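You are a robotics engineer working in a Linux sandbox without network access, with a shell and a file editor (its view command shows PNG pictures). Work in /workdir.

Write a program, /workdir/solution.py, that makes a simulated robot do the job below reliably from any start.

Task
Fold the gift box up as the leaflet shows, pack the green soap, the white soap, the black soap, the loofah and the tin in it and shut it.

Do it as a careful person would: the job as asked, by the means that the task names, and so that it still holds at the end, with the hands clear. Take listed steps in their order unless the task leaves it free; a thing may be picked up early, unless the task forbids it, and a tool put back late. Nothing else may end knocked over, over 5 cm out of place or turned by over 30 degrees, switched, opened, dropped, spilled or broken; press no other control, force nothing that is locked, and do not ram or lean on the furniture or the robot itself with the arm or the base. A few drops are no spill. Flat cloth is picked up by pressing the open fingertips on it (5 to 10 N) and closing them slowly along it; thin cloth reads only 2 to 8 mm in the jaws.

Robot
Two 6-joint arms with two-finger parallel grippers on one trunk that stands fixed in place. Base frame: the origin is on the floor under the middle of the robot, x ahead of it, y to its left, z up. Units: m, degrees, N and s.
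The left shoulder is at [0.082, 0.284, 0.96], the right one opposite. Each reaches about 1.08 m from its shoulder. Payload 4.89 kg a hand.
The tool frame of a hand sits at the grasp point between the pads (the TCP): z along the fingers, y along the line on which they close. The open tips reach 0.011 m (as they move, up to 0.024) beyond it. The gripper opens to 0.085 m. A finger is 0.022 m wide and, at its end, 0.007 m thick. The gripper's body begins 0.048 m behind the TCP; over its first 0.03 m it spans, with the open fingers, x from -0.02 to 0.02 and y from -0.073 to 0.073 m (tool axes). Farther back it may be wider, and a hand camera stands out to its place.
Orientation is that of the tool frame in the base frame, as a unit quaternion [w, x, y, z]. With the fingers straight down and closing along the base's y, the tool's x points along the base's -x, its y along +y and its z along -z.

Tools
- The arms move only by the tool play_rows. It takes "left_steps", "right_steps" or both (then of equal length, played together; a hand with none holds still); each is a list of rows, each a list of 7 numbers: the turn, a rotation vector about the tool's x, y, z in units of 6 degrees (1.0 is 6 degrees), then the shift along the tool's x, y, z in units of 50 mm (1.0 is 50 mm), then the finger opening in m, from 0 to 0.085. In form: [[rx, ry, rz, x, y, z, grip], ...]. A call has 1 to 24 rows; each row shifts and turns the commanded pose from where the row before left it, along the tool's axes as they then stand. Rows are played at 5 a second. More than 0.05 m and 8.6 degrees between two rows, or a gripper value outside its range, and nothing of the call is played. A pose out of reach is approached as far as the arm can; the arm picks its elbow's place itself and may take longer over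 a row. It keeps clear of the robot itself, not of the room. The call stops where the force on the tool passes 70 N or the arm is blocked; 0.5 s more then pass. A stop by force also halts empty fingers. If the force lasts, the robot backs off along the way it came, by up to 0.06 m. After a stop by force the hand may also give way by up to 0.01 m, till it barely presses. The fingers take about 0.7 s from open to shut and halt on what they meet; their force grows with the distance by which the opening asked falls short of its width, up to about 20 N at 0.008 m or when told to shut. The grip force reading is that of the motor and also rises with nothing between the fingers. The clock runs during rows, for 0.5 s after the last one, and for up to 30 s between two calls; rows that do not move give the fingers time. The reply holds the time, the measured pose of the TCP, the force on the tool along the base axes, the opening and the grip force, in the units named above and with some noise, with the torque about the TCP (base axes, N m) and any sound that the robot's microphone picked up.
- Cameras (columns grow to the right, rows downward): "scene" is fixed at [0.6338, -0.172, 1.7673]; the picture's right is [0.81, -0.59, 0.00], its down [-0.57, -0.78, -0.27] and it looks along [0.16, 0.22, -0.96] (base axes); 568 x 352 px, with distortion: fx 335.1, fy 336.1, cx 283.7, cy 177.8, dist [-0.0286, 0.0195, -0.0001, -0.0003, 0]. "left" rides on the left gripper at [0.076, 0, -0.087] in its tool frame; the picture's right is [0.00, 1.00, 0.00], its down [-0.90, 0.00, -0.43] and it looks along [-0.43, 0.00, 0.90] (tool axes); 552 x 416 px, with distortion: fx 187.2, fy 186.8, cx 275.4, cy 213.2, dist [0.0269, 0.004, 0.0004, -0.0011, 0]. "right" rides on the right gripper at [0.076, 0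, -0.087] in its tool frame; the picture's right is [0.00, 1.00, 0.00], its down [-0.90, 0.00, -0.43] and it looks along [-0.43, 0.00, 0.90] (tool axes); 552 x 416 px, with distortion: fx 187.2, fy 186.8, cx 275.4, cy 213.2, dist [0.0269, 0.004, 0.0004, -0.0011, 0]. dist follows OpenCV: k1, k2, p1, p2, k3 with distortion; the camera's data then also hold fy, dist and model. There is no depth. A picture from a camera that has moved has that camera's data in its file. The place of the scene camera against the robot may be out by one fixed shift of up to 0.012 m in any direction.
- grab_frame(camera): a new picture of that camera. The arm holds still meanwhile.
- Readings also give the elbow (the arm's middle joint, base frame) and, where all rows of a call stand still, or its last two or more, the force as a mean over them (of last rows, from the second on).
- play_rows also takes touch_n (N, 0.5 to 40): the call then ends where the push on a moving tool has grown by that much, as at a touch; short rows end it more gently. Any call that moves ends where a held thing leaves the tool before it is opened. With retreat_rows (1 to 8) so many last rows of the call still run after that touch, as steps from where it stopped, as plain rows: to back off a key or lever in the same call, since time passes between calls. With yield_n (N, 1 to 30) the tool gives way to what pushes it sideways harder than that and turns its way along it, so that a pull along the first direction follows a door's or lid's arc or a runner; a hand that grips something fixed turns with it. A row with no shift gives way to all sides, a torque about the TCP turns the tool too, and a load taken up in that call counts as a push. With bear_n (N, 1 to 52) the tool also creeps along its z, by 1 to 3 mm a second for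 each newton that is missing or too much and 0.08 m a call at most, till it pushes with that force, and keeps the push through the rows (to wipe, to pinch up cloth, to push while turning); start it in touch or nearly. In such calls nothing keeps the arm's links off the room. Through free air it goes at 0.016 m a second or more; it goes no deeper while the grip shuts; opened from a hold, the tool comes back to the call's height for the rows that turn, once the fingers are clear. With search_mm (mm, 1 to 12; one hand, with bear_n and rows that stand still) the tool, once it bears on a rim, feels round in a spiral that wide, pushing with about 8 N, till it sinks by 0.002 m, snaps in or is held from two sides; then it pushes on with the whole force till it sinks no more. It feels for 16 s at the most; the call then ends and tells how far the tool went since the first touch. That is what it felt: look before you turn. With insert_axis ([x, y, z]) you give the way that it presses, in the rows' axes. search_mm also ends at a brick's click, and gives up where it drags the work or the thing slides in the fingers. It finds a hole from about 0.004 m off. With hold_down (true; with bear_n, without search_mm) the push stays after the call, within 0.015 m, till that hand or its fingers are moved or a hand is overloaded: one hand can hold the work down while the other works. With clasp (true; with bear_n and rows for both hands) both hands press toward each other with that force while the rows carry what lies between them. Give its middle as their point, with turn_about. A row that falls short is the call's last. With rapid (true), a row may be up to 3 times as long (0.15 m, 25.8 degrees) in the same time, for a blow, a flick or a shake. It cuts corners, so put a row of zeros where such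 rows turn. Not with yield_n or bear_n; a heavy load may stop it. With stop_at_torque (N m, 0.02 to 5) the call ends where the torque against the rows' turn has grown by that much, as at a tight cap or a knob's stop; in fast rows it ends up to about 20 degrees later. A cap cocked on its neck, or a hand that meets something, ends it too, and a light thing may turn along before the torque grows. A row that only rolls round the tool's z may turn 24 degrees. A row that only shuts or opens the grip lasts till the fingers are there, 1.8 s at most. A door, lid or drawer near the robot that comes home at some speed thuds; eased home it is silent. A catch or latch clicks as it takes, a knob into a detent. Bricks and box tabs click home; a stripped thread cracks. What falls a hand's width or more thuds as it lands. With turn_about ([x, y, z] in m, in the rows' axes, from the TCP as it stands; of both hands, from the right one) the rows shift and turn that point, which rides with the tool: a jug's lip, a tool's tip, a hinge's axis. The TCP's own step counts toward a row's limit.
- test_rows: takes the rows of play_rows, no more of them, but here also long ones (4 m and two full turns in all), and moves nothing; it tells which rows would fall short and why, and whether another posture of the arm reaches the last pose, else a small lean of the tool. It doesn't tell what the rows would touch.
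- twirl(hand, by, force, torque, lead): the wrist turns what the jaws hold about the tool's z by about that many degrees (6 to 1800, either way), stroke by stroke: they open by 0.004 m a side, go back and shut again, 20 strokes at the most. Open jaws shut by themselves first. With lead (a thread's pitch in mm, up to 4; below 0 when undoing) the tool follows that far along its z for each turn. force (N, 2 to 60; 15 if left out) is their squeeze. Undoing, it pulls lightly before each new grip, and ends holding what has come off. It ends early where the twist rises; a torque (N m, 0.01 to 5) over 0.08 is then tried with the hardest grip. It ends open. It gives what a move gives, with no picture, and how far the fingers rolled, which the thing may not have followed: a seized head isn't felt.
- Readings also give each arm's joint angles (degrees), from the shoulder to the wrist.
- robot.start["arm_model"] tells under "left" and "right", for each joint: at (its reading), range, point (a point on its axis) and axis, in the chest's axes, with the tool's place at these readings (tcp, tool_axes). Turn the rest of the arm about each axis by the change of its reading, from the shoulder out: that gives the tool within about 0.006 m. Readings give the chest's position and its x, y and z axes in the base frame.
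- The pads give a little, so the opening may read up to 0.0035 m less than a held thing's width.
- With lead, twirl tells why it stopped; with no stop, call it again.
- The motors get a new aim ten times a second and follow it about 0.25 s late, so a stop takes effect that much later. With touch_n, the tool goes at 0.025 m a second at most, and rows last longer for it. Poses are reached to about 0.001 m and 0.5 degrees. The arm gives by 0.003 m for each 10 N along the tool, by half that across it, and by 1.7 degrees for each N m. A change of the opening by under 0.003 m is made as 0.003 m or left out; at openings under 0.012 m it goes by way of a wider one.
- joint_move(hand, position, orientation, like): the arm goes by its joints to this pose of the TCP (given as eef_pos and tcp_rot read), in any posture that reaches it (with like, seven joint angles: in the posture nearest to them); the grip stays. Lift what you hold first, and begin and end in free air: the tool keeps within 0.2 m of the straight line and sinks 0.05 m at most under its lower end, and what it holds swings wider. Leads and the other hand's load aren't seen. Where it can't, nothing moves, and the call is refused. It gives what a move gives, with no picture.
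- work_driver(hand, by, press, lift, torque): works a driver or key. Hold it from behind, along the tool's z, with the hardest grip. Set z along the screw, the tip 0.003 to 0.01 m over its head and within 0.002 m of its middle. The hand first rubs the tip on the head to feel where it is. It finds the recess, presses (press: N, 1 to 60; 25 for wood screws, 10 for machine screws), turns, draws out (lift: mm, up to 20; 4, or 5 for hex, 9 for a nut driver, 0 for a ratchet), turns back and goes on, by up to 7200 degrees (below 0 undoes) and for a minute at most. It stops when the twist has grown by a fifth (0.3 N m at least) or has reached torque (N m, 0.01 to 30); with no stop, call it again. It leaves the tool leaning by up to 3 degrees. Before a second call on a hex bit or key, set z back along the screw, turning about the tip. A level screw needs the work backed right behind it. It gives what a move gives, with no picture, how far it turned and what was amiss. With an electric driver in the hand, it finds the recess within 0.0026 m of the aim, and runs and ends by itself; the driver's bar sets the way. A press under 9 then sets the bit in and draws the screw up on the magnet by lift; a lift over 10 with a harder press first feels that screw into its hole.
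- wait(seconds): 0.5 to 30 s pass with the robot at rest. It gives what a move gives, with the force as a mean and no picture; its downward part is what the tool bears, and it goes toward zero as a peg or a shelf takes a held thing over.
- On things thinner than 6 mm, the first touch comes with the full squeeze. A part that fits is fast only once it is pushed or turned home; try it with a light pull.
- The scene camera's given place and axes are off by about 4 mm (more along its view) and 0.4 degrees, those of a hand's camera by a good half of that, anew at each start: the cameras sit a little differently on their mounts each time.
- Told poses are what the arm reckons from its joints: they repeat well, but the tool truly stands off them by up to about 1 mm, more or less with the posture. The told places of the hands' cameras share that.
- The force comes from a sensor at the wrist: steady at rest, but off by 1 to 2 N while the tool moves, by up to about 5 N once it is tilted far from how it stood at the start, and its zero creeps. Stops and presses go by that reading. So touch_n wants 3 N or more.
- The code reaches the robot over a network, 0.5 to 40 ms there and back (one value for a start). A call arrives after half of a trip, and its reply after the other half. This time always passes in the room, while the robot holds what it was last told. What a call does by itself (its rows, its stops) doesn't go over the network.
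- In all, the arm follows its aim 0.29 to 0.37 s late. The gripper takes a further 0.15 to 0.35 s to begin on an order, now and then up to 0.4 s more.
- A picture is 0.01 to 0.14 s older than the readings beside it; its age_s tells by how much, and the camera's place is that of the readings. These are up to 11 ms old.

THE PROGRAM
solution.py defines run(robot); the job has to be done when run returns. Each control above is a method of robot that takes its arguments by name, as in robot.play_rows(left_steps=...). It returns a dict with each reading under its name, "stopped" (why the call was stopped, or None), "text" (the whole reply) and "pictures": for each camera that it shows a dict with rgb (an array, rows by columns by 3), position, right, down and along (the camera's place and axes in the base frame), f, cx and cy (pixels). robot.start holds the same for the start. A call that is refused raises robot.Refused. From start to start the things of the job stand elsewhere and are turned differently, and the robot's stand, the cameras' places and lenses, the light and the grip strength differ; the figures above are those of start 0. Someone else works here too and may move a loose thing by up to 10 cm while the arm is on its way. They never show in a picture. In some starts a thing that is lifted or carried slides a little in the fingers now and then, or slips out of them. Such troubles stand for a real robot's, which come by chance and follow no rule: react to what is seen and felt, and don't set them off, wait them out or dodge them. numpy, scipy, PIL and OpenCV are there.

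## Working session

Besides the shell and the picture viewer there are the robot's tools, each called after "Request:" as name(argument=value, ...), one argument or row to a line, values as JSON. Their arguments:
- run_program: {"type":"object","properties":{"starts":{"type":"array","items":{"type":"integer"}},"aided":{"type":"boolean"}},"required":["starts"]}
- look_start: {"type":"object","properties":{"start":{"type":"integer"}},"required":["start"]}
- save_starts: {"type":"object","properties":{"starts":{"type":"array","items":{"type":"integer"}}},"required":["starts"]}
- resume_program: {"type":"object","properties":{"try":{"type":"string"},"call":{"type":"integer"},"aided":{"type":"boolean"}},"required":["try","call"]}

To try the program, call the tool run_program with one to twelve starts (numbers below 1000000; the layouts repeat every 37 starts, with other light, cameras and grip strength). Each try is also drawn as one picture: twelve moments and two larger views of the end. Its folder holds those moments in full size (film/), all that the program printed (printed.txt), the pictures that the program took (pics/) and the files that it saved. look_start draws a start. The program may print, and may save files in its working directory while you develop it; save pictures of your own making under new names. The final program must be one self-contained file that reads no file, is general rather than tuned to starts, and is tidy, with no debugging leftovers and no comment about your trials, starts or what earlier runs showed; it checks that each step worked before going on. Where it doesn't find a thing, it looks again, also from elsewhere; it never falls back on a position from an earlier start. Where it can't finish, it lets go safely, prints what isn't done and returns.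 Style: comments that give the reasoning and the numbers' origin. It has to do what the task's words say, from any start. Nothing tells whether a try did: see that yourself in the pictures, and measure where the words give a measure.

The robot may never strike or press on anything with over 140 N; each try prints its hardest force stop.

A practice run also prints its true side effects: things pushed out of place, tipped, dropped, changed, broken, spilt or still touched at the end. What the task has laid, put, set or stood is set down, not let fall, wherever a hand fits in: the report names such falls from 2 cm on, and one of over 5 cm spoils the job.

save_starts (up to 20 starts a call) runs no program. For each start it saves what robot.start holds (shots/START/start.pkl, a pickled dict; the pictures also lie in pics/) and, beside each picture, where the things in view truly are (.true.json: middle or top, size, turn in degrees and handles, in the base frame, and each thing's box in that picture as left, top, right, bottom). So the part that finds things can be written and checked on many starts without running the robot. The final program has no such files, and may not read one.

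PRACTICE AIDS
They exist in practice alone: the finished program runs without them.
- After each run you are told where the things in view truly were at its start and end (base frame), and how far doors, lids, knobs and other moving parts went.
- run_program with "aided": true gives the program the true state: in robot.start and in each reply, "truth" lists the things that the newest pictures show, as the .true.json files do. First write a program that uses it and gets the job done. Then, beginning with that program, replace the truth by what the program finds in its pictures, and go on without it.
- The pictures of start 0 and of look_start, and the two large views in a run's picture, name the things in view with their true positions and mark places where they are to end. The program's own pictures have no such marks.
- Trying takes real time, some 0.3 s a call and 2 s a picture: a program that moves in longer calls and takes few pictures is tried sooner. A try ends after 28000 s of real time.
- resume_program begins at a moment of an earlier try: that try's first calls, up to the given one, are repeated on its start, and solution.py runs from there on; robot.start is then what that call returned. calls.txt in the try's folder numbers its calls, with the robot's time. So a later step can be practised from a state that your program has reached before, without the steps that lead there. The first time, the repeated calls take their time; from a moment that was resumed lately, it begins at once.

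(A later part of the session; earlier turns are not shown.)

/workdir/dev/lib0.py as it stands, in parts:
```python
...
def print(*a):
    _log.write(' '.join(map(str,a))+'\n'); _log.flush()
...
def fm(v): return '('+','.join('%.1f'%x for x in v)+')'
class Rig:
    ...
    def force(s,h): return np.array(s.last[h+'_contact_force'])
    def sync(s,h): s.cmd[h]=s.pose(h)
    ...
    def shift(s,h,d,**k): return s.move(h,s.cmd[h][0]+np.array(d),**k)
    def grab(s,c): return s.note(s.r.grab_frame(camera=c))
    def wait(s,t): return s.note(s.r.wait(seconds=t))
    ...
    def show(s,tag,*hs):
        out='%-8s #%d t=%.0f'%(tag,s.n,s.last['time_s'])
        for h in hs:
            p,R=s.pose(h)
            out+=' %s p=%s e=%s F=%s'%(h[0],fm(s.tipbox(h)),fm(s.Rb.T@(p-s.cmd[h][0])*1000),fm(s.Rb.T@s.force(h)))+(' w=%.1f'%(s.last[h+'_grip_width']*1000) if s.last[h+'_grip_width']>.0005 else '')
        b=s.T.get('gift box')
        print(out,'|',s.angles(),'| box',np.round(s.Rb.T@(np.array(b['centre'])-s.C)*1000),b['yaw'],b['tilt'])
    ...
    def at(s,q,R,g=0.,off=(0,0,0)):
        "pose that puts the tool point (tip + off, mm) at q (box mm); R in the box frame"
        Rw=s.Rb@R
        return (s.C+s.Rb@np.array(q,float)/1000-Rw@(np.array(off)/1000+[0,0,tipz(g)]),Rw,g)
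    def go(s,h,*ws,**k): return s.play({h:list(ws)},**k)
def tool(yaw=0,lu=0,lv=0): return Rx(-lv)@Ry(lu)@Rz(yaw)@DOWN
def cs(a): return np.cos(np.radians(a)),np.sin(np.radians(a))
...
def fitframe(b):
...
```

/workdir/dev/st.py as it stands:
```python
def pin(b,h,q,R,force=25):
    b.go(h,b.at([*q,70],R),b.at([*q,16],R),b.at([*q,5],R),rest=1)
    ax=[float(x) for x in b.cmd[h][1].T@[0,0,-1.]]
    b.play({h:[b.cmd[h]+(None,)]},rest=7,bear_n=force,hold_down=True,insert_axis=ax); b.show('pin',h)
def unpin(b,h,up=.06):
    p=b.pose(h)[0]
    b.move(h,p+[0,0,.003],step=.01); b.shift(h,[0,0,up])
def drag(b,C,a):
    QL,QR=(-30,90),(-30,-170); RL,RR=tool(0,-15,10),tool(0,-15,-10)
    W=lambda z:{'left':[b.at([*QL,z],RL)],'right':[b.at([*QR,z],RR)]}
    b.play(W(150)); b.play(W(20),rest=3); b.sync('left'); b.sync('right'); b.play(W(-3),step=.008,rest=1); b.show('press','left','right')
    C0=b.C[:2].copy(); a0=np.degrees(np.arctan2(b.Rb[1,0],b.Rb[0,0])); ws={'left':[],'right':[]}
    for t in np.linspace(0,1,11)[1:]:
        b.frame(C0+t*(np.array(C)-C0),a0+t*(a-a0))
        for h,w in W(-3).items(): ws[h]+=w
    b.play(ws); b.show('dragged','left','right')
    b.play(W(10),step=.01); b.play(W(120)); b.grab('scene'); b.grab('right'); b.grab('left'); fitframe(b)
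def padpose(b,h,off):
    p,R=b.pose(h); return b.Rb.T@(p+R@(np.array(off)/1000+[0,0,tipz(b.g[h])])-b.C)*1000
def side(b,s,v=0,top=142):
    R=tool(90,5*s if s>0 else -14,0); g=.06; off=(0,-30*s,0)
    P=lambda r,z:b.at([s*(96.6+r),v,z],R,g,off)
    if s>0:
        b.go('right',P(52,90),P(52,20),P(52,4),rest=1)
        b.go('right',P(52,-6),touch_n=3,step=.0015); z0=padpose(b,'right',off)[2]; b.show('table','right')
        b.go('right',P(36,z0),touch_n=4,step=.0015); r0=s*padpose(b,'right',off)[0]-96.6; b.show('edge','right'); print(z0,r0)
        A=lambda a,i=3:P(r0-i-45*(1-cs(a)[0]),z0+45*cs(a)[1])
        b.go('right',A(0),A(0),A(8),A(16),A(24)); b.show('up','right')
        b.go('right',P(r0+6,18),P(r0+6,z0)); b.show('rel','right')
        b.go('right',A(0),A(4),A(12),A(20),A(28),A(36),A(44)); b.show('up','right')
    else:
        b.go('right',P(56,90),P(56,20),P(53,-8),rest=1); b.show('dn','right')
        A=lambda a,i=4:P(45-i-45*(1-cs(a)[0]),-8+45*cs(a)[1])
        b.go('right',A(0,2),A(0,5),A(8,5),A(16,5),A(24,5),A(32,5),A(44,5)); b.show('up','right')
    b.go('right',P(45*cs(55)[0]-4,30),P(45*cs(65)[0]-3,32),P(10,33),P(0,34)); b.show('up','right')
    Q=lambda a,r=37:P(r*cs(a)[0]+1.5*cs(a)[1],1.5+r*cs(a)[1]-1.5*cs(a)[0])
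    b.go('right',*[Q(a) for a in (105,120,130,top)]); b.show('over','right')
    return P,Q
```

```bash
cd /workdir && ./L
```

```text
/workdir/runs/016_start0
frame [ 0.7506 -0.0594] -1.28 n 5 res 0.0004
pin      #2 t=15 l p=(-64.7,14.1,5.9) e=(0.0,0.0,0.0) F=(-6.7,2.6,25.7) |  | box [0. 0. 1.] 179.0 0
   !! stopped in row 6 (right hand): touch
   !! stopped in row 8 (right hand): touch
-0.1095757676757847 44.67574097096849
0 (140.0,-5.1,0.5) (7.3,0.6,-0.3) 61.9 1.0
3 (139.9,-5.1,3.0) (8.0,0.7,-1.0) 61.9 3.9
6 (139.7,-5.5,4.9) (7.8,1.0,-0.8) 61.9 6.6
9 (139.4,-5.5,6.9) (7.9,1.0,-1.0) 61.9 9.1
12 (138.9,-5.5,9.5) (8.0,0.5,-2.6) 61.9 12.4
15 (138.6,-5.7,11.0) (8.2,-0.6,-2.5) 61.9 13.9
18 (135.9,-5.1,13.8) (0.3,0.2,0.4) 60.0 0.2
   !! stopped in row 6 (right hand): touch
   !! stopped in row 8 (right hand): touch
0.21252480090339088 44.47085076971038
0 (138.8,-6.3,2.2) (12.1,1.4,0.2) 63.1 3.4
3 (138.9,-6.3,3.2) (10.4,-0.4,-0.8) 63.1 4.8
6 (138.2,-6.5,5.3) (10.9,-1.5,-1.0) 63.1 7.6
9 (138.1,-6.7,7.6) (10.3,-0.5,-1.0) 62.7 10.3
12 (137.4,-6.6,10.2) (11.1,-1.5,-1.7) 63.1 13.9
15 (136.9,-6.7,12.1) (10.3,-0.3,-1.3) 62.7 16.0
18 (136.1,-6.8,15.3) (9.8,-1.5,-1.1) 62.7 20.3
21 (135.3,-6.7,17.1) (9.0,-0.6,-0.6) 62.7 22.9
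24 (134.1,-6.7,19.5) (10.0,-1.6,0.0) 62.7 26.0
27 (133.0,-6.7,21.4) (9.4,-1.1,0.0) 62.7 28.7
30 (131.7,-6.3,23.9) (8.5,-1.4,0.9) 62.3 31.6
33 (127.9,-5.4,24.6) (0.6,0.5,-0.8) 60.8 10.2
```

```bash
cd /workdir && python3 - <<'EOF'
s=open('/workdir/dev/st.py').read()
i=s.index("        A=lambda a,i=3:P(r0-i"); j=s.index("    else:\n        b.go('right',P(56,90)")
s=s[:i]+'''        A=lambda a,i=7:P(r0-45+(45-i)*cs(a)[0],z0+(45-i)*cs(a)[1])
        b.go('right',A(0),A(0),A(8),A(16),A(24),A(33)); b.show('up','right')
        b.go('right',A(20,4),A(12,-3),P(r0+6,2)); b.show('rel','right')
        A=lambda a,i=5:P(r0-i-45*(1-cs(a)[0]),-7+45*cs(a)[1])
        b.go('right',A(12),A(20),A(28),A(36),A(44)); b.show('up','right')
'''+s[j:]
s=s.replace("force=25","force=32")
open('/workdir/dev/st.py','w').write(s)
EOF
cat > dev/e2.py <<'EOF'
def run(robot):
    b=Rig(robot); fitframe(b)
    pin(b,'left',(-65,15),tool(0,-20,25))
    P,Q=side(b,1,-5,146)
    def rel(): b.go('right',Q(120),Q(100),P(10,38),P(22,40)); b.show('rel','right')
    rel()
    b.go('right',P(0,34),*[Q(a) for a in (105,120,130,146)]); b.show('over','right')
    b.wait(15); b.show('dwell','right'); rel()
    b.go('right',P(0,34),*[Q(a) for a in (105,120,130,142,150,160)]); b.show('over','right'); rel()
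    b.go('right',P(22,90)); b.go('right',b.at([-100,-120,130],tool(90),.06))
    unpin(b,'left'); b.grab('scene'); fitframe(b)
    pin(b,'left',(45,45),tool(0,-10,30))
    P,Q=side(b,-1,-20,152)
    rel(); b.go('right',P(22,90)); unpin(b,'left'); b.grab('scene'); b.show('end')
EOF
cat dev/lib0.py dev/st.py dev/e2.py > solution.py
```

```text
(no output)
```

Request:
resume_program(
  try="013_start0",
  call=8,
  aided=true,
)

```text
start 0: the program ran to its end; ended at 77 s after 32 calls; force stops 0; side effects: none; picture: runs/017_start0/film.png
truly, at the start (base frame, m): gift box middle [0.791, -0.045, 0.741], turned 175.0 degrees; green soap middle [0.744, 0.23, 0.758], turned -80.0 degrees; gift box inside top [0.791, -0.047, 0.743], turned 175.0 degrees; white soap middle [0.831, 0.239, 0.758], turned -91.0 degrees; black soap middle [0.919, 0.248, 0.758], turned -79.0 degrees; loofah middle [0.873, 0.326, 0.758], turned -84.0 degrees; tin middle [0.773, 0.317, 0.758], turned -84.0 degrees; gift box right back ear middle [0.664, -0.127, 0.741], turned to 0.0 degrees (shut 90.0, open 0.0); gift box right lid wing middle [0.665, -0.22, 0.741], turned to 0.0 degrees (shut 90.0, open 0.0); gift box right side middle [0.672, -0.034, 0.741], turned to 0.0 degrees (shut 90.0, open 0.0); goods board middle [0.827, 0.277, 0.744], turned -84.0 degrees; gift box back wall middle [0.782, -0.139, 0.741], turned to -0.0 degrees (shut 90.0, open 0.0); gift box right front ear middle [0.682, 0.062, 0.741], turned to -0.0 degrees (shut 90.0, open 0.0); gift box lid middle [0.774, -0.228, 0.741], turned to 0.0 degrees (shut 90.0, open 0.0); gift box lid flap middle [0.766, -0.312, 0.741], turned to 0.0 degrees (shut 90.0, open 0.0)
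truly, at the end (base frame, m): gift box middle [0.752, -0.06, 0.742], turned 179.0 degrees; green soap middle [0.744, 0.23, 0.758], turned -80.0 degrees; gift box inside top [0.752, -0.062, 0.743], turned 179.0 degrees; white soap middle [0.831, 0.239, 0.758], turned -91.0 degrees; black soap middle [0.919, 0.248, 0.758], turned -79.0 degrees; loofah middle [0.873, 0.326, 0.758], turned -84.0 degrees; tin middle [0.773, 0.317, 0.758], turned -84.0 degrees; gift box left front ear middle [0.855, 0.034, 0.764], turned to -1.9 degrees (shut 90.0, open 0.0); gift box front wall middle [0.754, 0.034, 0.742], turned to 0.0 degrees (shut 90.0, open 0.0); gift box left side middle [0.851, -0.063, 0.764], turned to 83.0 degrees (shut 90.0, open 0.0); gift box right side middle [0.648, -0.058, 0.763], turned to 69.6 degrees (shut 90.0, open 0.0); gift box wall top middle [0.755, 0.06, 0.742], turned to 0.1 degrees (shut 90.0, open 0.0); gift box right back ear middle [0.646, -0.151, 0.762], turned to -0.2 degrees (shut 90.0, open 0.0); gift box inner wall middle [0.756, 0.085, 0.742], turned to -0.0 degrees (shut 90.0, open 0.0); gift box right front ear middle [0.65, 0.039, 0.763], turned to -0.2 degrees (shut 90.0, open 0.0); gift box back wall middle [0.75, -0.154, 0.742], turned to -0.0 degrees (shut 90.0, open 0.0)
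truly, parts that move: gift box right back ear turns from 90 (shut) to 0 (open) degrees: 0 at the start, -8.1 to 0 on the way, -0.2 at the end; gift box right lid wing turns from 90 (shut) to 0 (open) degrees: 0 at the start, 0 to 0.1 on the way, 0.1 at the end; gift box right side turns from 90 (shut) to 0 (open) degrees: 0 at the start, 0 to 139.4 on the way, 69.6 at the end; gift box back wall turns from 90 (shut) to 0 (open) degrees: -0 at the start, -0 to -0 on the way, -0 at the end; gift box right front ear turns from 90 (shut) to 0 (open) degrees: -0 at the start, -8.1 to -0 on the way, -0.2 at the end; gift box lid turns from 90 (shut) to 0 (open) degrees: 0 at the start, 0 to 0 on the way, -0 at the end; gift box lid flap turns from 90 (shut) to 0 (open) degrees: 0 at the start, 0 to 0 on the way, 0 at the end; gift box front wall turns from 90 (shut) to 0 (open) degrees: 0 at the start, 0 to 0 on the way, 0 at the end
```

```bash
cd /workdir && ./L
```

```text
/workdir/runs/017_start0
frame [ 0.7506 -0.0594] -1.28 n 5 res 0.0004
pin      #2 t=15 l p=(-64.6,14.1,5.8) e=(0.0,0.0,0.0) F=(-7.2,3.6,31.8) |  | box [0. 0. 1.] 179.0 0
   !! stopped in row 6 (right hand): touch
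table    #4 t=21 r p=(118.5,-4.8,2.7) e=(0.0,0.0,0.0) F=(-0.9,0.2,1.0) w=60.0 |  | box [0. 0. 1.] 179.0 0
   !! stopped in row 9 (right hand): touch
edge     #5 t=23 r p=(111.5,-4.6,2.7) e=(0.0,0.0,0.0) F=(1.6,1.7,0.9) w=60.8 |  | box [0. 0. 1.] 179.0 0
0.11212135340754603 44.761266710395944
up       #6 t=26 r p=(102.4,-6.0,26.0) e=(3.8,-0.9,1.9) F=(10.8,-0.3,1.7) w=62.7 | LS=32 | box [ 0. -1.  1.] 178.0 0
rel      #7 t=28 r p=(117.4,-5.4,4.6) e=(-0.0,-0.3,-0.1) F=(-0.1,0.1,0.0) w=60.0 | LS=13 | box [ 0. -1.  1.] 178.0 0
up       #8 t=30 r p=(95.9,-4.8,27.9) e=(2.0,0.3,0.7) F=(6.0,1.9,-0.2) w=61.6 | LS=48 | box [ 0. -1.  1.] 178.0 0
up       #9 t=32 r p=(68.5,-5.5,37.5) e=(1.7,-0.5,0.6) F=(4.2,1.2,1.5) w=61.2 | LS=88 | box [ 0. -1.  1.] 178.0 0
over     #10 t=33 r p=(39.7,-5.4,29.2) e=(2.6,-0.4,2.8) F=(4.8,0.7,4.6) w=61.6 | LBE=-2 LFE=-2 LS=136 | box [ 0. -1.  1.] 178.0 0
rel      #11 t=34 r p=(88.8,-4.7,42.0) e=(0.2,0.3,-0.7) F=(-0.1,0.7,-0.3) w=60.0 | LBE=-1 LFE=-1 LS=68 | box [ 0. -1.  1.] 178.0 0
over     #12 t=36 r p=(38.9,-4.8,28.7) e=(1.8,0.3,2.2) F=(5.6,0.6,5.1) w=61.9 | LBE=-4 LFE=-4 LS=137 | box [ 0. -1.  1.] 178.0 0
dwell    #13 t=52 r p=(38.4,-4.7,28.2) e=(1.4,0.3,1.7) F=(4.9,0.1,4.3) w=61.9 | LBE=-8 LFE=-8 LS=138 | box [ 0. -1.  1.] 178.0 0
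rel      #14 t=53 r p=(89.2,-5.2,42.4) e=(0.6,-0.2,-0.3) F=(-0.1,0.5,-0.1) w=60.0 | LS=82 | box [ 0. -1.  1.] 178.0 0
over     #15 t=55 r p=(36.5,-4.8,26.2) e=(3.7,0.2,7.4) F=(4.5,-1.3,12.5) w=62.7 | LBE=-13 LFE=-13 LS=142 | box [ 0. -1.  1.] 178.0 0
rel      #16 t=56 r p=(89.4,-5.6,42.2) e=(0.7,-0.6,-0.5) F=(-0.6,0.8,0.0) w=60.0 | LBE=-2 LFE=-2 LS=83 | box [ 0. -1.  1.] 178.0 0
frame [ 0.7508 -0.0602] -1.72 n 5 res 0.0004
pin      #23 t=66 l p=(45.6,45.1,4.1) e=(0.0,0.0,0.0) F=(-6.0,0.8,30.8) | LBE=-2 LFE=-2 LS=83 | box [0. 0. 1.] 178.0 0
dn       #24 t=68 r p=(-120.3,-19.7,-1.4) e=(0.2,0.3,-0.6) F=(-1.1,-0.0,0.8) w=60.0 | LFE=-2 LS=83 | box [0. 0. 1.] 178.0 0
up       #25 t=70 r p=(-96.7,-20.6,30.3) e=(-1.5,-0.5,-0.7) F=(-7.9,-2.8,0.3) w=61.9 | LFE=-2 LS=83 RS=43 | box [ 1. -1.  1.] 179.0 0
up       #26 t=71 r p=(-68.6,-19.6,41.8) e=(-0.8,0.5,0.2) F=(-5.6,-0.6,1.7) w=61.6 | LFE=-2 LS=83 RS=86 | box [ 1. -1.  1.] 179.0 0
over     #27 t=72 r p=(-37.2,-19.5,32.2) e=(-1.3,0.5,4.2) F=(-7.9,-0.1,8.9) w=62.7 | LFE=-2 LS=83 RBE=-8 RFE=-8 RS=139 | box [ 1. -1.  1.] 179.0 0
rel      #28 t=74 r p=(-89.0,-20.1,47.4) e=(0.5,-0.0,0.1) F=(-1.0,0.1,0.2) w=60.0 | LFE=-2 LS=83 RS=70 | box [ 1. -1.  1.] 179.0 0
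end      #32 t=77 | LFE=-2 LS=83 RS=70 | box [1. 0. 2.] 179.0 0
```

```bash
cd /workdir && cat >> dev/st.py <<'EOF'
def ear(b,h,s,t,top=160,dwell=0,R=None,lean=3):
    R=tool(0) if R is None else R
    def P(a,z=22,gap=0,r=33):
        c,n=cs(a); k=1.5+11*abs(c)+7*abs(n)+gap
        return b.at([s*(96.6+lean-r*n+k*c),t*(68.3+r*c+k*n),z],R)
    b.go(h,P(0,85,22),P(0,22,22)); b.show('ear0',h)
    b.go(h,*[P(a) for a in np.linspace(0,top,9)]); b.show('ear',h)
    if dwell: b.wait(dwell); b.show('dwell',h)
    b.go(h,*[P(a) for a in np.linspace(top,75,5)[1:]],P(70,22,3),P(70,85,3)); b.show('rel',h)
EOF
cat > dev/e2.py <<'EOF'
def run(robot):
    b=Rig(robot); fitframe(b)
    pin(b,'left',(45,45),tool(0,-10,30),15)
    s=-1;v=-20
    R=tool(90,-14,0); g=.06; off=(0,-30*s,0)
    P=lambda r,z:b.at([s*(96.6+r),v,z],R,g,off)
    Q=lambda a,r=37:P(r*cs(a)[0]+1.5*cs(a)[1],1.5+r*cs(a)[1]-1.5*cs(a)[0])
    def rel(): b.go('right',Q(120),Q(100),P(10,38),P(22,40)); b.show('rel','right')
    b.go('right',P(25,38))
    for d in (5,25,30):
        b.go('right',P(0,34),*[Q(a) for a in (105,120,130,148)]); b.show('over','right'); b.wait(d); rel()
    b.go('right',P(22,90))
    b.go('right',b.at([-130,-100,90],tool(0),0.))
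    ear(b,'right',-1,-1,160,0)
    ear(b,'right',1,-1,130,20)
    b.go('right',b.at([0,-130,90],tool(0,-10,-25)))
    unpin(b,'left'); b.grab('scene'); fitframe(b)
    b.go('left',b.at([0,110,100],tool(0,-6,4)))
    pin(b,'right',(0,-60),tool(0,-10,-25),15)
    ear(b,'left',-1,1,150,5)
    ear(b,'left',1,1,150,10,tool(0,-6,4))
    unpin(b,'right'); b.grab('left');  b.grab('right'); b.grab('scene'); b.show('end')
EOF
cat dev/lib0.py dev/st.py dev/e2.py > solution.py; tail -3 runs/017_start0/calls.txt
```

```text
38 75.7 s play_rows
39 76.8 s play_rows
40 76.8 s grab_frame
```

Request:
resume_program(
  try="017_start0",
  call=40,
  aided=true,
)

```text
start 0: the program ran to its end; ended at 230 s after 41 calls; force stops 0; side effects: none; picture: runs/018_start0/film.png
truly, at the start (base frame, m): gift box middle [0.791, -0.045, 0.741], turned 175.0 degrees; green soap middle [0.744, 0.23, 0.758], turned -80.0 degrees; gift box inside top [0.791, -0.047, 0.743], turned 175.0 degrees; white soap middle [0.831, 0.239, 0.758], turned -91.0 degrees; black soap middle [0.919, 0.248, 0.758], turned -79.0 degrees; loofah middle [0.873, 0.326, 0.758], turned -84.0 degrees; tin middle [0.773, 0.317, 0.758], turned -84.0 degrees; gift box right back ear middle [0.664, -0.127, 0.741], turned to 0.0 degrees (shut 90.0, open 0.0); gift box right lid wing middle [0.665, -0.22, 0.741], turned to 0.0 degrees (shut 90.0, open 0.0); gift box right side middle [0.672, -0.034, 0.741], turned to 0.0 degrees (shut 90.0, open 0.0); goods board middle [0.827, 0.277, 0.744], turned -84.0 degrees; gift box back wall middle [0.782, -0.139, 0.741], turned to -0.0 degrees (shut 90.0, open 0.0); gift box right front ear middle [0.682, 0.062, 0.741], turned to -0.0 degrees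 (shut 90.0, open 0.0); gift box lid middle [0.774, -0.228, 0.741], turned to 0.0 degrees (shut 90.0, open 0.0); gift box lid flap middle [0.766, -0.312, 0.741], turned to 0.0 degrees (shut 90.0, open 0.0)
truly, at the end (base frame, m): gift box middle [0.756, -0.057, 0.742], turned 179.0 degrees; green soap middle [0.744, 0.23, 0.758], turned -80.0 degrees; gift box inside top [0.756, -0.058, 0.743], turned 179.0 degrees; white soap middle [0.831, 0.239, 0.758], turned -91.0 degrees; black soap middle [0.919, 0.248, 0.758], turned -79.0 degrees; loofah middle [0.873, 0.326, 0.758], turned -84.0 degrees; tin middle [0.773, 0.317, 0.758], turned -84.0 degrees; gift box left front ear middle [0.831, 0.011, 0.769], turned to 87.3 degrees (shut 90.0, open 0.0); gift box back wall middle [0.754, -0.151, 0.742], turned to 0.0 degrees (shut 90.0, open 0.0); gift box right back ear middle [0.678, -0.127, 0.769], turned to 80.8 degrees (shut 90.0, open 0.0); gift box left back ear middle [0.831, -0.134, 0.768], turned to 73.5 degrees (shut 90.0, open 0.0); gift box front wall middle [0.758, 0.038, 0.741], turned to -0.0 degrees (shut 90.0, open 0.0); gift box wall top middle [0.759, 0.064, 0.742], turned to 0.1 degrees (shut 90.0, open 0.0); gift box left side middle [0.857, -0.059, 0.764], turned to 78.3 degrees (shut 90.0, open 0.0); gift box right side middle [0.655, -0.054, 0.764], turned to 78.4 degrees (shut 90.0, open 0.0); gift box inner wall middle [0.76, 0.089, 0.742], turned to -0.0 degrees (shut 90.0, open 0.0)
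truly, parts that move: gift box right back ear turns from 90 (shut) to 0 (open) degrees: 0 at the start, -9.8 to 160.1 on the way, 80.8 at the end; gift box right lid wing turns from 90 (shut) to 0 (open) degrees: 0 at the start, 0 to 0.1 on the way, 0.1 at the end; gift box right side turns from 90 (shut) to 0 (open) degrees: 0 at the start, 0 to 139.4 on the way, 78.4 at the end; gift box back wall turns from 90 (shut) to 0 (open) degrees: -0 at the start, -0 to -0 on the way, 0 at the end; gift box right front ear turns from 90 (shut) to 0 (open) degrees: -0 at the start, -9.9 to 151.6 on the way, 88.1 at the end; gift box lid turns from 90 (shut) to 0 (open) degrees: 0 at the start, 0 to 0 on the way, -0 at the end; gift box lid flap turns from 90 (shut) to 0 (open) degrees: 0 at the start, 0 to 0 on the way, 0 at the end; gift box front wall turns from 90 (shut) to 0 (open) degrees: 0 at the start, 0 to 0.5 on the way, -0 at the end
```

```bash
cd /workdir && ./L
```

```text
/workdir/runs/018_start0
frame [ 0.7522 -0.0602] -1.33 n 5 res 0.0005
pin      #2 t=81 l p=(45.5,44.9,4.6) e=(0.0,0.0,0.0) F=(-3.8,1.9,16.1) | LFE=-2 LS=83 RS=70 | box [-0.  0.  1.] 179.0 0
over     #4 t=83 r p=(-38.6,-19.6,33.7) e=(-1.4,0.3,3.6) F=(-6.8,-1.0,6.9) w=61.9 | LFE=-2 LS=83 RBE=-5 RFE=-5 RS=138 | box [1. 0. 1.] 179.0 0
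rel      #6 t=90 r p=(-89.9,-19.3,47.9) e=(-0.5,0.6,0.6) F=(-1.5,-0.2,-0.3) w=60.0 | LFE=-2 LS=83 RS=81 | box [1. 0. 1.] 179.0 0
over     #7 t=92 r p=(-38.3,-19.4,33.6) e=(-1.2,0.5,3.6) F=(-5.7,-0.4,6.9) w=61.6 | LFE=-2 LS=83 RBE=-5 RFE=-5 RS=138 | box [1. 0. 1.] 179.0 0
rel      #9 t=119 r p=(-89.7,-19.2,47.7) e=(-0.3,0.7,0.4) F=(-1.6,-0.0,-0.5) w=60.0 | LFE=-2 LS=83 RS=82 | box [1. 0. 1.] 179.0 0
over     #10 t=120 r p=(-38.5,-19.1,33.4) e=(-1.3,0.8,3.3) F=(-6.7,-0.7,5.6) w=61.9 | LFE=-2 LS=83 RBE=-5 RFE=-5 RS=138 | box [1. 0. 1.] 179.0 0
rel      #12 t=152 r p=(-90.0,-19.5,47.8) e=(-0.6,0.4,0.5) F=(-1.0,-0.6,0.4) w=60.0 | LFE=-2 LS=83 RS=82 | box [2. 0. 1.] 179.0 0
ear0     #15 t=158 r p=(-134.5,-101.1,22.6) e=(-0.4,0.2,0.6) F=(-0.3,-0.4,0.3) | LFE=-2 LS=83 RS=82 | box [1. 0. 1.] 179.0 0
ear      #16 t=160 r p=(-75.2,-41.7,22.6) e=(-0.3,0.5,0.6) F=(-0.1,-0.5,0.6) | LFE=-2 LS=83 RBE=160 RS=74 | box [5. 4. 1.] 179.0 0
rel      #17 t=162 r p=(-74.2,-93.8,85.6) e=(-0.5,-0.2,0.6) F=(-0.6,0.2,-0.2) | LFE=-2 LS=83 RBE=81 RS=74 | box [5. 4. 1.] 179.0 0
ear0     #18 t=164 r p=(133.2,-100.6,22.5) e=(-0.8,0.7,0.5) F=(-0.0,0.3,0.2) | LBE=-2 LFE=-2 LS=83 | box [5. 4. 1.] 179.0 0
ear      #19 t=167 r p=(64.5,-57.7,21.8) e=(-0.8,0.1,-0.2) F=(-0.6,-0.6,0.5) | LBE=125 LFE=-2 LS=86 RBE=81 | box [4. 4. 1.] 178.0 0
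dwell    #20 t=187 r p=(64.7,-57.5,22.6) e=(-0.6,0.3,0.6) F=(-0.7,-0.6,0.2) | LBE=124 LFE=-2 LS=84 RBE=81 | box [4. 4. 1.] 178.0 0
rel      #21 t=189 r p=(72.9,-93.1,85.2) e=(-0.7,0.4,0.2) F=(-0.4,0.1,-0.2) | LBE=74 LFE=-2 LS=80 | box [4. 4. 1.] 178.0 0
frame [ 0.7556 -0.0564] -1.33 n 5 res 0.0004
pin      #28 t=198 r p=(-0.4,-59.4,4.6) e=(0.0,0.0,0.0) F=(-3.5,-0.2,15.1) | LBE=74 LS=80 RBE=81 RS=74 | box [0. 0. 1.] 179.0 0
ear0     #29 t=200 l p=(-135.6,100.5,15.1) e=(-1.7,-0.9,-6.9) F=(-0.2,0.8,-0.3) | LBE=74 LS=80 RBE=81 RS=74 | box [0. 0. 1.] 179.0 0
ear      #30 t=202 l p=(-71.5,47.0,15.2) e=(-1.1,-0.1,-6.8) F=(0.3,1.4,-0.1) | LBE=74 LS=80 RBE=81 RFE=152 RS=80 | box [0. 0. 1.] 179.0 0
dwell    #31 t=208 l p=(-71.4,47.1,15.4) e=(-1.0,0.0,-6.6) F=(0.5,1.4,-0.2) | LBE=74 LS=80 RBE=81 RFE=151 RS=80 | box [0. 0. 1.] 179.0 0
rel      #32 t=210 l p=(-75.2,93.2,78.9) e=(-1.7,-0.5,-6.1) F=(-0.7,0.5,-0.4) | LBE=74 LS=80 RBE=81 RFE=88 RS=78 | box [0. 0. 1.] 179.0 0
ear0     #33 t=212 l p=(132.7,102.0,16.5) e=(-1.5,0.5,-5.5) F=(-0.5,0.8,-0.7) | LBE=74 LFE=-2 LS=80 RBE=81 RS=78 | box [0. 0. 1.] 179.0 0
ear      #34 t=216 l p=(70.2,47.6,15.7) e=(-0.4,0.4,-6.3) F=(-1.2,1.6,0.0) | LBE=74 LFE=147 LS=79 RBE=81 RS=78 | box [0. 0. 1.] 179.0 0
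dwell    #35 t=226 l p=(70.3,47.6,15.7) e=(-0.3,0.4,-6.3) F=(-1.1,1.6,-0.2) | LBE=74 LFE=147 LS=79 RBE=81 RS=78 | box [0. 0. 1.] 179.0 0
rel      #36 t=228 l p=(73.0,94.0,79.2) e=(-0.8,0.3,-5.8) F=(-0.0,1.2,-0.1) | LBE=74 LFE=87 LS=78 RBE=81 RS=78 | box [0. 0. 1.] 179.0 0
end      #41 t=230 | LBE=74 LFE=87 LS=78 RBE=81 RS=78 | box [ 0. -1.  2.] 179.0 0
```

```bash
cd /workdir && ls runs/018_start0/pics/*.png runs/018_start0/film | tr '\n' ' '; cat > M <<'EOF'
#!/usr/bin/env python3
"M [run-back] [W] names... : montage of pictures of the last run into pics/a.png"
import sys,glob
from PIL import Image
a=sys.argv[1:]
d=sorted(glob.glob('/workdir/runs/*'))[-1]
if a and a[0].startswith('r='): d=glob.glob('/workdir/runs/%03d_*'%int(a.pop(0)[2:]))[0]
sc=1.
if a and a[0].startswith('s='): sc=float(a.pop(0)[2:])
fs=[]
for n in a:
    if n.startswith('-'): fs+=sorted(glob.glob(d+'/pics/*.png'))[int(n):]
    else: fs+=sorted(glob.glob(d+'/'+(n if '/' in n else 'pics/'+n)+'*.png'))
ims=[Image.open(f).convert('RGB') for f in fs]
ims=[i.resize((int(i.width*sc),int(i.height*sc)),Image.BICUBIC) for i in ims]
w=max(i.width for i in ims);h=max(i.height for i in ims);W=min(len(ims),max(1,1750//w))
m=Image.new('RGB',(w*W,h*((len(ims)+W-1)//W)))
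for i,im in enumerate(ims): m.paste(im,(w*(i%W),h*(i//W)))
m.save('/workdir/pics/a.png'); print([f.split('/')[-1] for f in fs])
EOF
chmod +x M; ./M -3
```

```text
runs/018_start0/pics/052_scene.png runs/018_start0/pics/083_scene.png runs/018_start0/pics/099_left.png runs/018_start0/pics/100_right.png runs/018_start0/pics/101_scene.png  runs/018_start0/film: 00_11s.png 01_26s.png 02_52s.png 03_58s.png 04_70s.png 05_77s.png 06_89s.png 07_151s.png 08_187s.png 09_193s.png 10_226s.png 11_230s.png ['099_left.png', '100_right.png', '101_scene.png']
```

View /workdir/pics/a.png

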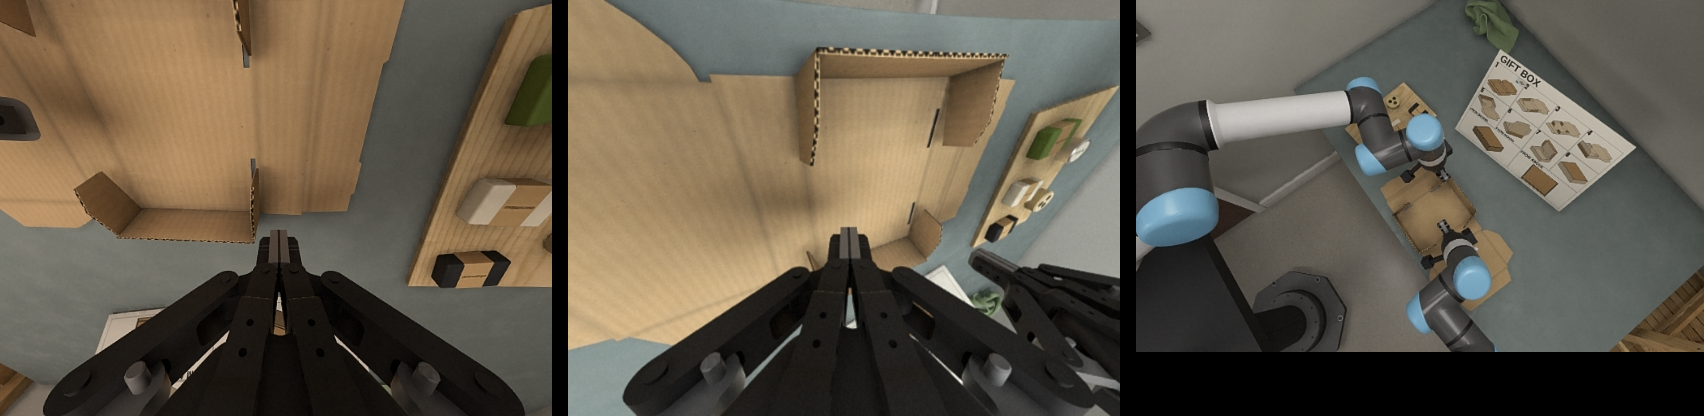

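```bash
cd /workdir && python3 - <<'EOF'
s=open('/workdir/dev/st.py').read()
i=s.index('def unpin'); j=s.index('def drag')
s=s[:i]+'''def unpin(b,h,up=.07):
    b.sync(h); b.shift(h,[0,0,up],rest=3,step=.02); b.sync(h)
'''+s[j:]
s+='''
def front_up(b):
    h='left'; R=tool(0,0,5); g=.06; off=(0,30,0); L=95
    P=lambda r,z:b.at([0,71.6+r,z],R,g,off)
    b.go(h,P(L+8,90),P(L+8,20),P(L+8,4),rest=1)
    b.go(h,P(L+8,-6),touch_n=3,step=.0015); z0=padpose(b,h,off)[2]
    b.go(h,P(L-9,z0),touch_n=4,step=.0015); r0=padpose(b,h,off)[1]-71.6; print(z0,r0)
    A=lambda a,i=5:P(r0-L+(L-i)*cs(a)[0],z0+(L-i)*cs(a)[1])
    b.go(h,A(0),A(0),A(5),A(10),A(16),A(22)); b.show('up',h)
    b.go(h,A(14,3),A(7,-2),P(r0+6,2)); b.show('rel',h)
    A=lambda a,i=4:P(r0-i-L*(1-cs(a)[0]),-9+L*cs(a)[1])
    b.go(h,*[A(a) for a in (7,14,22,30,38,46,54)]); b.show('up',h)
    b.go(h,P(L*cs(65)[0]-3,74),P(20,78),P(2,80)); b.show('up',h)
    return P
'''
open('/workdir/dev/st.py','w').write(s)
EOF
cat > dev/e2.py <<'EOF'
def run(robot):
    b=Rig(robot); fitframe(b)
    pin(b,'right',(0,-35),tool(0,-10,-30),30)
    front_up(b); b.grab('left')
    h='left'
    b.go(h,b.at([0,80,80],tool(0,0,10),.06,(0,30,0)),b.at([0,80,115],tool(0,0,10),.06,(0,30,0)),b.at([0,150,115],tool(0,0,10),.06,(0,30,0))); b.show('rel',h)
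    R=tool(0,0,10)
    P=lambda v,z:b.at([0,v,z],R,0.,(0,-4,0))
    b.go(h,P(150,115),P(150,70),rest=2)
    b.go(h,P(110,74),P(90,78),P(74,82)); b.show('90',h)
    for a in (105,120,135,150,165,180,195,210):
        c,n=cs(a); b.go(h,P(67+36*c+1.5*n,47+36*n-1.5*c)); b.show('roll%d'%a,h)
        if a in (135,180): b.grab('left')
    b.grab('left'); b.grab('right'); b.wait(5); b.show('dwell',h)
    b.go(h,P(31,50),P(40,80),P(70,110),P(120,130)); b.show('rel',h); b.grab('left')
EOF
cat dev/lib0.py dev/st.py dev/e2.py > solution.py; tail -1 runs/018_start0/calls.txt
```

```text
81 230.0 s grab_frame
```

Request:
resume_program(
  try="018_start0",
  call=81,
  aided=true,
)

```text
start 0: the program ran to its end; ended at 267 s after 28 calls; force stops 0; side effects: gift box is still touched; picture: runs/019_start0/film.png
truly, at the start (base frame, m): gift box middle [0.791, -0.045, 0.741], turned 175.0 degrees; green soap middle [0.744, 0.23, 0.758], turned -80.0 degrees; gift box inside top [0.791, -0.047, 0.743], turned 175.0 degrees; white soap middle [0.831, 0.239, 0.758], turned -91.0 degrees; black soap middle [0.919, 0.248, 0.758], turned -79.0 degrees; loofah middle [0.873, 0.326, 0.758], turned -84.0 degrees; tin middle [0.773, 0.317, 0.758], turned -84.0 degrees; gift box right back ear middle [0.664, -0.127, 0.741], turned to 0.0 degrees (shut 90.0, open 0.0); gift box right lid wing middle [0.665, -0.22, 0.741], turned to 0.0 degrees (shut 90.0, open 0.0); gift box right side middle [0.672, -0.034, 0.741], turned to 0.0 degrees (shut 90.0, open 0.0); goods board middle [0.827, 0.277, 0.744], turned -84.0 degrees; gift box back wall middle [0.782, -0.139, 0.741], turned to -0.0 degrees (shut 90.0, open 0.0); gift box right front ear middle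 [0.682, 0.062, 0.741], turned to -0.0 degrees (shut 90.0, open 0.0); gift box lid middle [0.774, -0.228, 0.741], turned to 0.0 degrees (shut 90.0, open 0.0); gift box lid flap middle [0.766, -0.312, 0.741], turned to 0.0 degrees (shut 90.0, open 0.0)
truly, at the end (base frame, m): gift box middle [0.757, -0.057, 0.741], turned 179.0 degrees; green soap middle [0.744, 0.23, 0.758], turned -80.0 degrees; gift box inside top [0.757, -0.058, 0.743], turned 179.0 degrees; white soap middle [0.831, 0.239, 0.758], turned -91.0 degrees; black soap middle [0.919, 0.248, 0.758], turned -79.0 degrees; loofah middle [0.873, 0.326, 0.758], turned -84.0 degrees; tin middle [0.773, 0.317, 0.758], turned -84.0 degrees; gift box back wall middle [0.755, -0.151, 0.741], turned to 0.0 degrees (shut 90.0, open 0.0); gift box right back ear middle [0.679, -0.127, 0.769], turned to 80.8 degrees (shut 90.0, open 0.0); gift box left back ear middle [0.833, -0.134, 0.768], turned to 73.5 degrees (shut 90.0, open 0.0); gift box right side middle [0.656, -0.055, 0.764], turned to 78.4 degrees (shut 90.0, open 0.0); gift box left side middle [0.858, -0.059, 0.764], turned to 78.3 degrees (shut 90.0, open 0.0); gift box right front ear middle [0.685, 0.014, 0.769], turned to 88.1 degrees (shut 90.0, open 0.0); gift box lid middle [0.753, -0.24, 0.741], turned to -0.0 degrees (shut 90.0, open 0.0); gift box left front ear middle [0.832, 0.011, 0.769], turned to 87.2 degrees (shut 90.0, open 0.0); gift box front wall middle [0.759, 0.038, 0.741], turned to -0.0 degrees (shut 90.0, open 0.0)
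truly, parts that move: gift box right back ear turns from 90 (shut) to 0 (open) degrees: 0 at the start, -9.8 to 160.1 on the way, 80.8 at the end; gift box right lid wing turns from 90 (shut) to 0 (open) degrees: 0 at the start, 0 to 0.1 on the way, 0.1 at the end; gift box right side turns from 90 (shut) to 0 (open) degrees: 0 at the start, 0 to 139.1 on the way, 78.4 at the end; gift box back wall turns from 90 (shut) to 0 (open) degrees: -0 at the start, -0 to -0 on the way, 0 at the end; gift box right front ear turns from 90 (shut) to 0 (open) degrees: -0 at the start, -9.9 to 151.6 on the way, 88.1 at the end; gift box lid turns from 90 (shut) to 0 (open) degrees: 0 at the start, 0 to 0 on the way, -0 at the end; gift box lid flap turns from 90 (shut) to 0 (open) degrees: 0 at the start, 0 to 0 on the way, 0 at the end; gift box left front ear turns from 90 (shut) to 0 (open) degrees: -1.9 at the start, -1.9 to 146.7 on the way, 87.2 at the end
```

```bash
cd /workdir && ./L; ./M -6
```

```text
/workdir/runs/019_start0
frame [ 0.7562 -0.0566] -1.54 n 6 res 0.0004
pin      #2 t=234 r p=(0.8,-34.4,4.6) e=(0.0,0.0,0.0) F=(-7.2,-1.3,29.5) | LBE=74 LFE=87 LS=78 RBE=81 RFE=88 RS=78 | box [-0.  1.  1.] 179.0 0
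   !! stopped in row 6 (left hand): touch
   !! stopped in row 8 (left hand): touch
-0.030978553651195284 94.56950609560187
up       #6 t=242 l p=(0.1,126.9,37.0) e=(0.1,2.1,0.4) F=(0.8,8.1,1.3) w=61.6 | FW=12 IW=9 LBE=74 LFE=87 LS=78 RBE=81 RFE=88 RS=78 WT=10 | box [ 1. -0.  1.] 179.0 0
rel      #7 t=243 l p=(-0.6,141.8,4.2) e=(-0.5,-0.4,-0.4) F=(0.1,1.0,0.0) w=59.7 | IW=1 LBE=74 LFE=87 LS=78 RBE=81 RFE=88 RS=78 WT=1 | box [ 1. -0.  1.] 179.0 0
up       #8 t=245 l p=(-0.6,93.1,70.1) e=(-0.5,0.0,-0.3) F=(-0.0,1.0,-0.3) w=59.7 | LBE=74 LFE=87 LS=78 RBE=81 RFE=88 RS=78 | box [ 1. -0.  1.] 179.0 0
up       #9 t=246 l p=(-0.2,43.9,82.6) e=(-0.2,0.2,0.0) F=(-0.6,0.4,0.3) w=59.7 | LBE=74 LFE=87 LS=78 RBE=81 RFE=88 RS=78 | box [ 1. -0.  1.] 179.0 0
rel      #11 t=249 l p=(-0.3,120.0,119.7) e=(-0.3,-0.4,-0.4) F=(-1.2,1.3,0.7) w=59.7 | LBE=74 LFE=87 LS=78 RBE=81 RFE=88 RS=78 | box [ 1. -0.  1.] 179.0 0
90       #13 t=253 l p=(0.2,77.6,81.8) e=(0.2,-0.1,0.4) F=(-0.8,0.7,1.5) | LBE=74 LFE=87 LS=78 RBE=81 RFE=88 RS=78 | box [ 1. -0.  1.] 179.0 0
roll105  #14 t=253 l p=(0.2,63.1,82.0) e=(0.2,0.2,0.5) F=(-0.9,0.8,0.7) | LBE=74 LFE=87 LS=78 RBE=81 RFE=88 RS=78 | box [ 1. -0.  1.] 179.0 0
roll120  #15 t=254 l p=(-0.0,53.9,78.1) e=(-0.1,-0.2,-0.2) F=(-0.5,1.2,0.2) | LBE=74 LFE=87 LS=78 RBE=81 RFE=88 RS=78 | box [ 1. -0.  1.] 179.0 0
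roll135  #16 t=255 l p=(-0.1,46.8,72.7) e=(-0.2,0.4,-0.2) F=(-0.9,0.8,0.9) | LBE=74 LFE=87 LS=78 RBE=81 RFE=88 RS=78 | box [ 1. -0.  1.] 179.0 0
roll150  #18 t=256 l p=(0.4,40.6,66.3) e=(0.3,0.3,0.6) F=(-0.4,0.9,0.9) | LBE=74 LFE=87 LS=78 RBE=81 RFE=88 RS=78 | box [ 1. -0.  1.] 179.0 0
roll165  #19 t=257 l p=(-0.1,36.5,56.6) e=(-0.1,0.1,-0.5) F=(-0.3,1.2,1.5) | LBE=74 LFE=87 LS=78 RBE=81 RFE=88 RS=78 | box [ 1. -0.  1.] 179.0 0
roll180  #20 t=258 l p=(0.4,34.9,48.1) e=(0.4,0.2,0.2) F=(0.1,1.0,1.6) | LBE=74 LFE=87 LS=78 RBE=81 RFE=88 RS=78 | box [ 1. -0.  1.] 179.0 0
roll195  #22 t=258 l p=(0.4,35.9,39.2) e=(0.3,0.3,0.7) F=(-0.7,1.1,0.7) | LBE=74 LFE=87 LS=78 RBE=81 RFE=88 RS=78 | box [ 1. -0.  1.] 179.0 0
roll210  #23 t=259 l p=(0.3,38.8,29.7) e=(0.3,-0.0,0.0) F=(-1.1,1.0,1.3) | LBE=74 LFE=87 LS=78 RBE=81 RFE=88 RS=78 | box [ 1. -0.  1.] 179.0 0
dwell    #26 t=265 l p=(0.2,38.7,29.9) e=(0.2,-0.1,0.2) F=(-1.3,0.7,1.3) | LBE=74 LFE=87 LS=78 RBE=81 RFE=88 RS=78 | box [ 1. -0.  1.] 179.0 0
rel      #27 t=267 l p=(-0.1,124.8,129.4) e=(-0.2,1.1,0.0) F=(-1.0,1.1,1.9) | LBE=74 LFE=87 LS=78 RBE=81 RFE=88 RS=78 | box [ 1. -0.  1.] 179.0 0
['115_left.png', '122_left.png', '127_left.png', '130_left.png', '131_right.png', '134_left.png']
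```

View /workdir/pics/a.png

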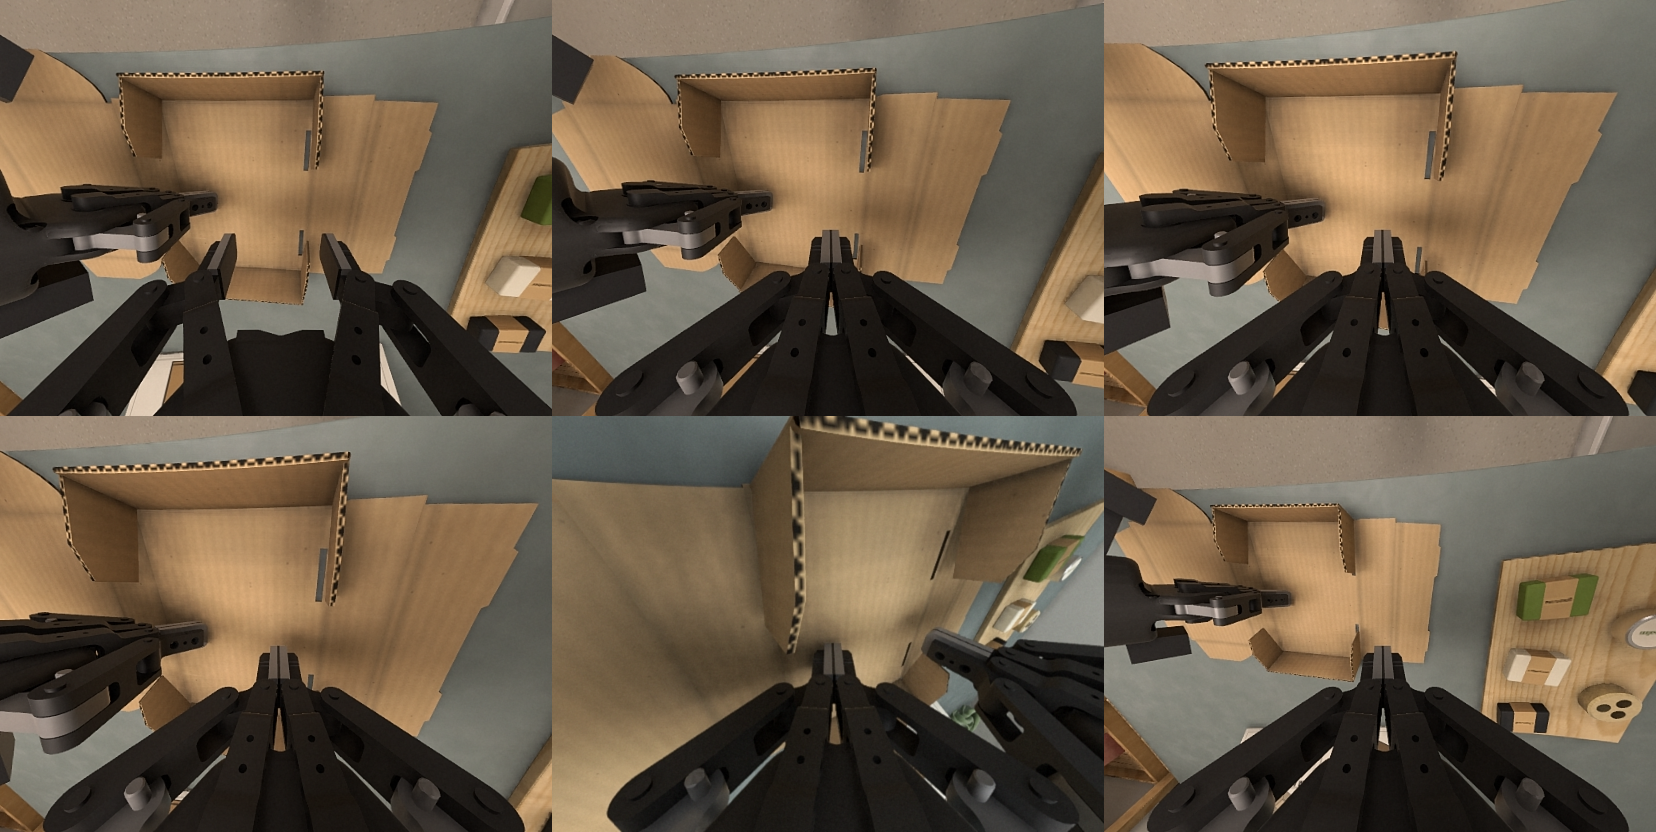

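```bash
cd /workdir && cat > dev/e2.py <<'EOF'
def run(robot):
    b=Rig(robot); fitframe(b)
    pin(b,'right',(0,-35),tool(0,-10,-30),30)
    h='left'; R=tool(0,0,5); g=.06; off=(0,30,0); L=95
    P=lambda r,z:b.at([0,71.6+r,z],R,g,off)
    b.go(h,P(L+8,90),P(L+8,20),P(L+8,4),rest=1)
    ang=lambda:[b.T[n]['now'] for n in ('front wall','wall top','inner wall')]
    for i,top,dw in ((3,24,0),(8,24,0),(6,16,6),(6,60,0)):
        b.go(h,P(L+8,-6),touch_n=3,step=.0015); z0=padpose(b,h,off)[2]
        b.go(h,P(L-9,z0),touch_n=4,step=.0015); r0=padpose(b,h,off)[1]-71.6; print(i,z0,r0,ang())
        A=lambda a,i=i:P(r0-L+(L-i)*cs(a)[0],z0+(L-i)*cs(a)[1])
        for a in range(0,top+1,4):
            b.go(h,A(a)); print(a,fm(padpose(b,h,off)),fm(b.Rb.T@b.force(h)),'%.1f'%(b.last[h+'_grip_width']*1000),ang())
            if a>4 and ang()[0]<a/5: break
        if dw: b.wait(dw)
        b.go(h,A(a,-8),A(5,-8),P(L+8,4)); print('rest',ang())
        if top<60: b.go(h,P(L+8,30),P(L-15,30),P(L-15,-1),P(L-15,20),P(L+8,20),P(L+8,4))
EOF
cat dev/lib0.py dev/st.py dev/e2.py > solution.py
```

```text
(no output)
```

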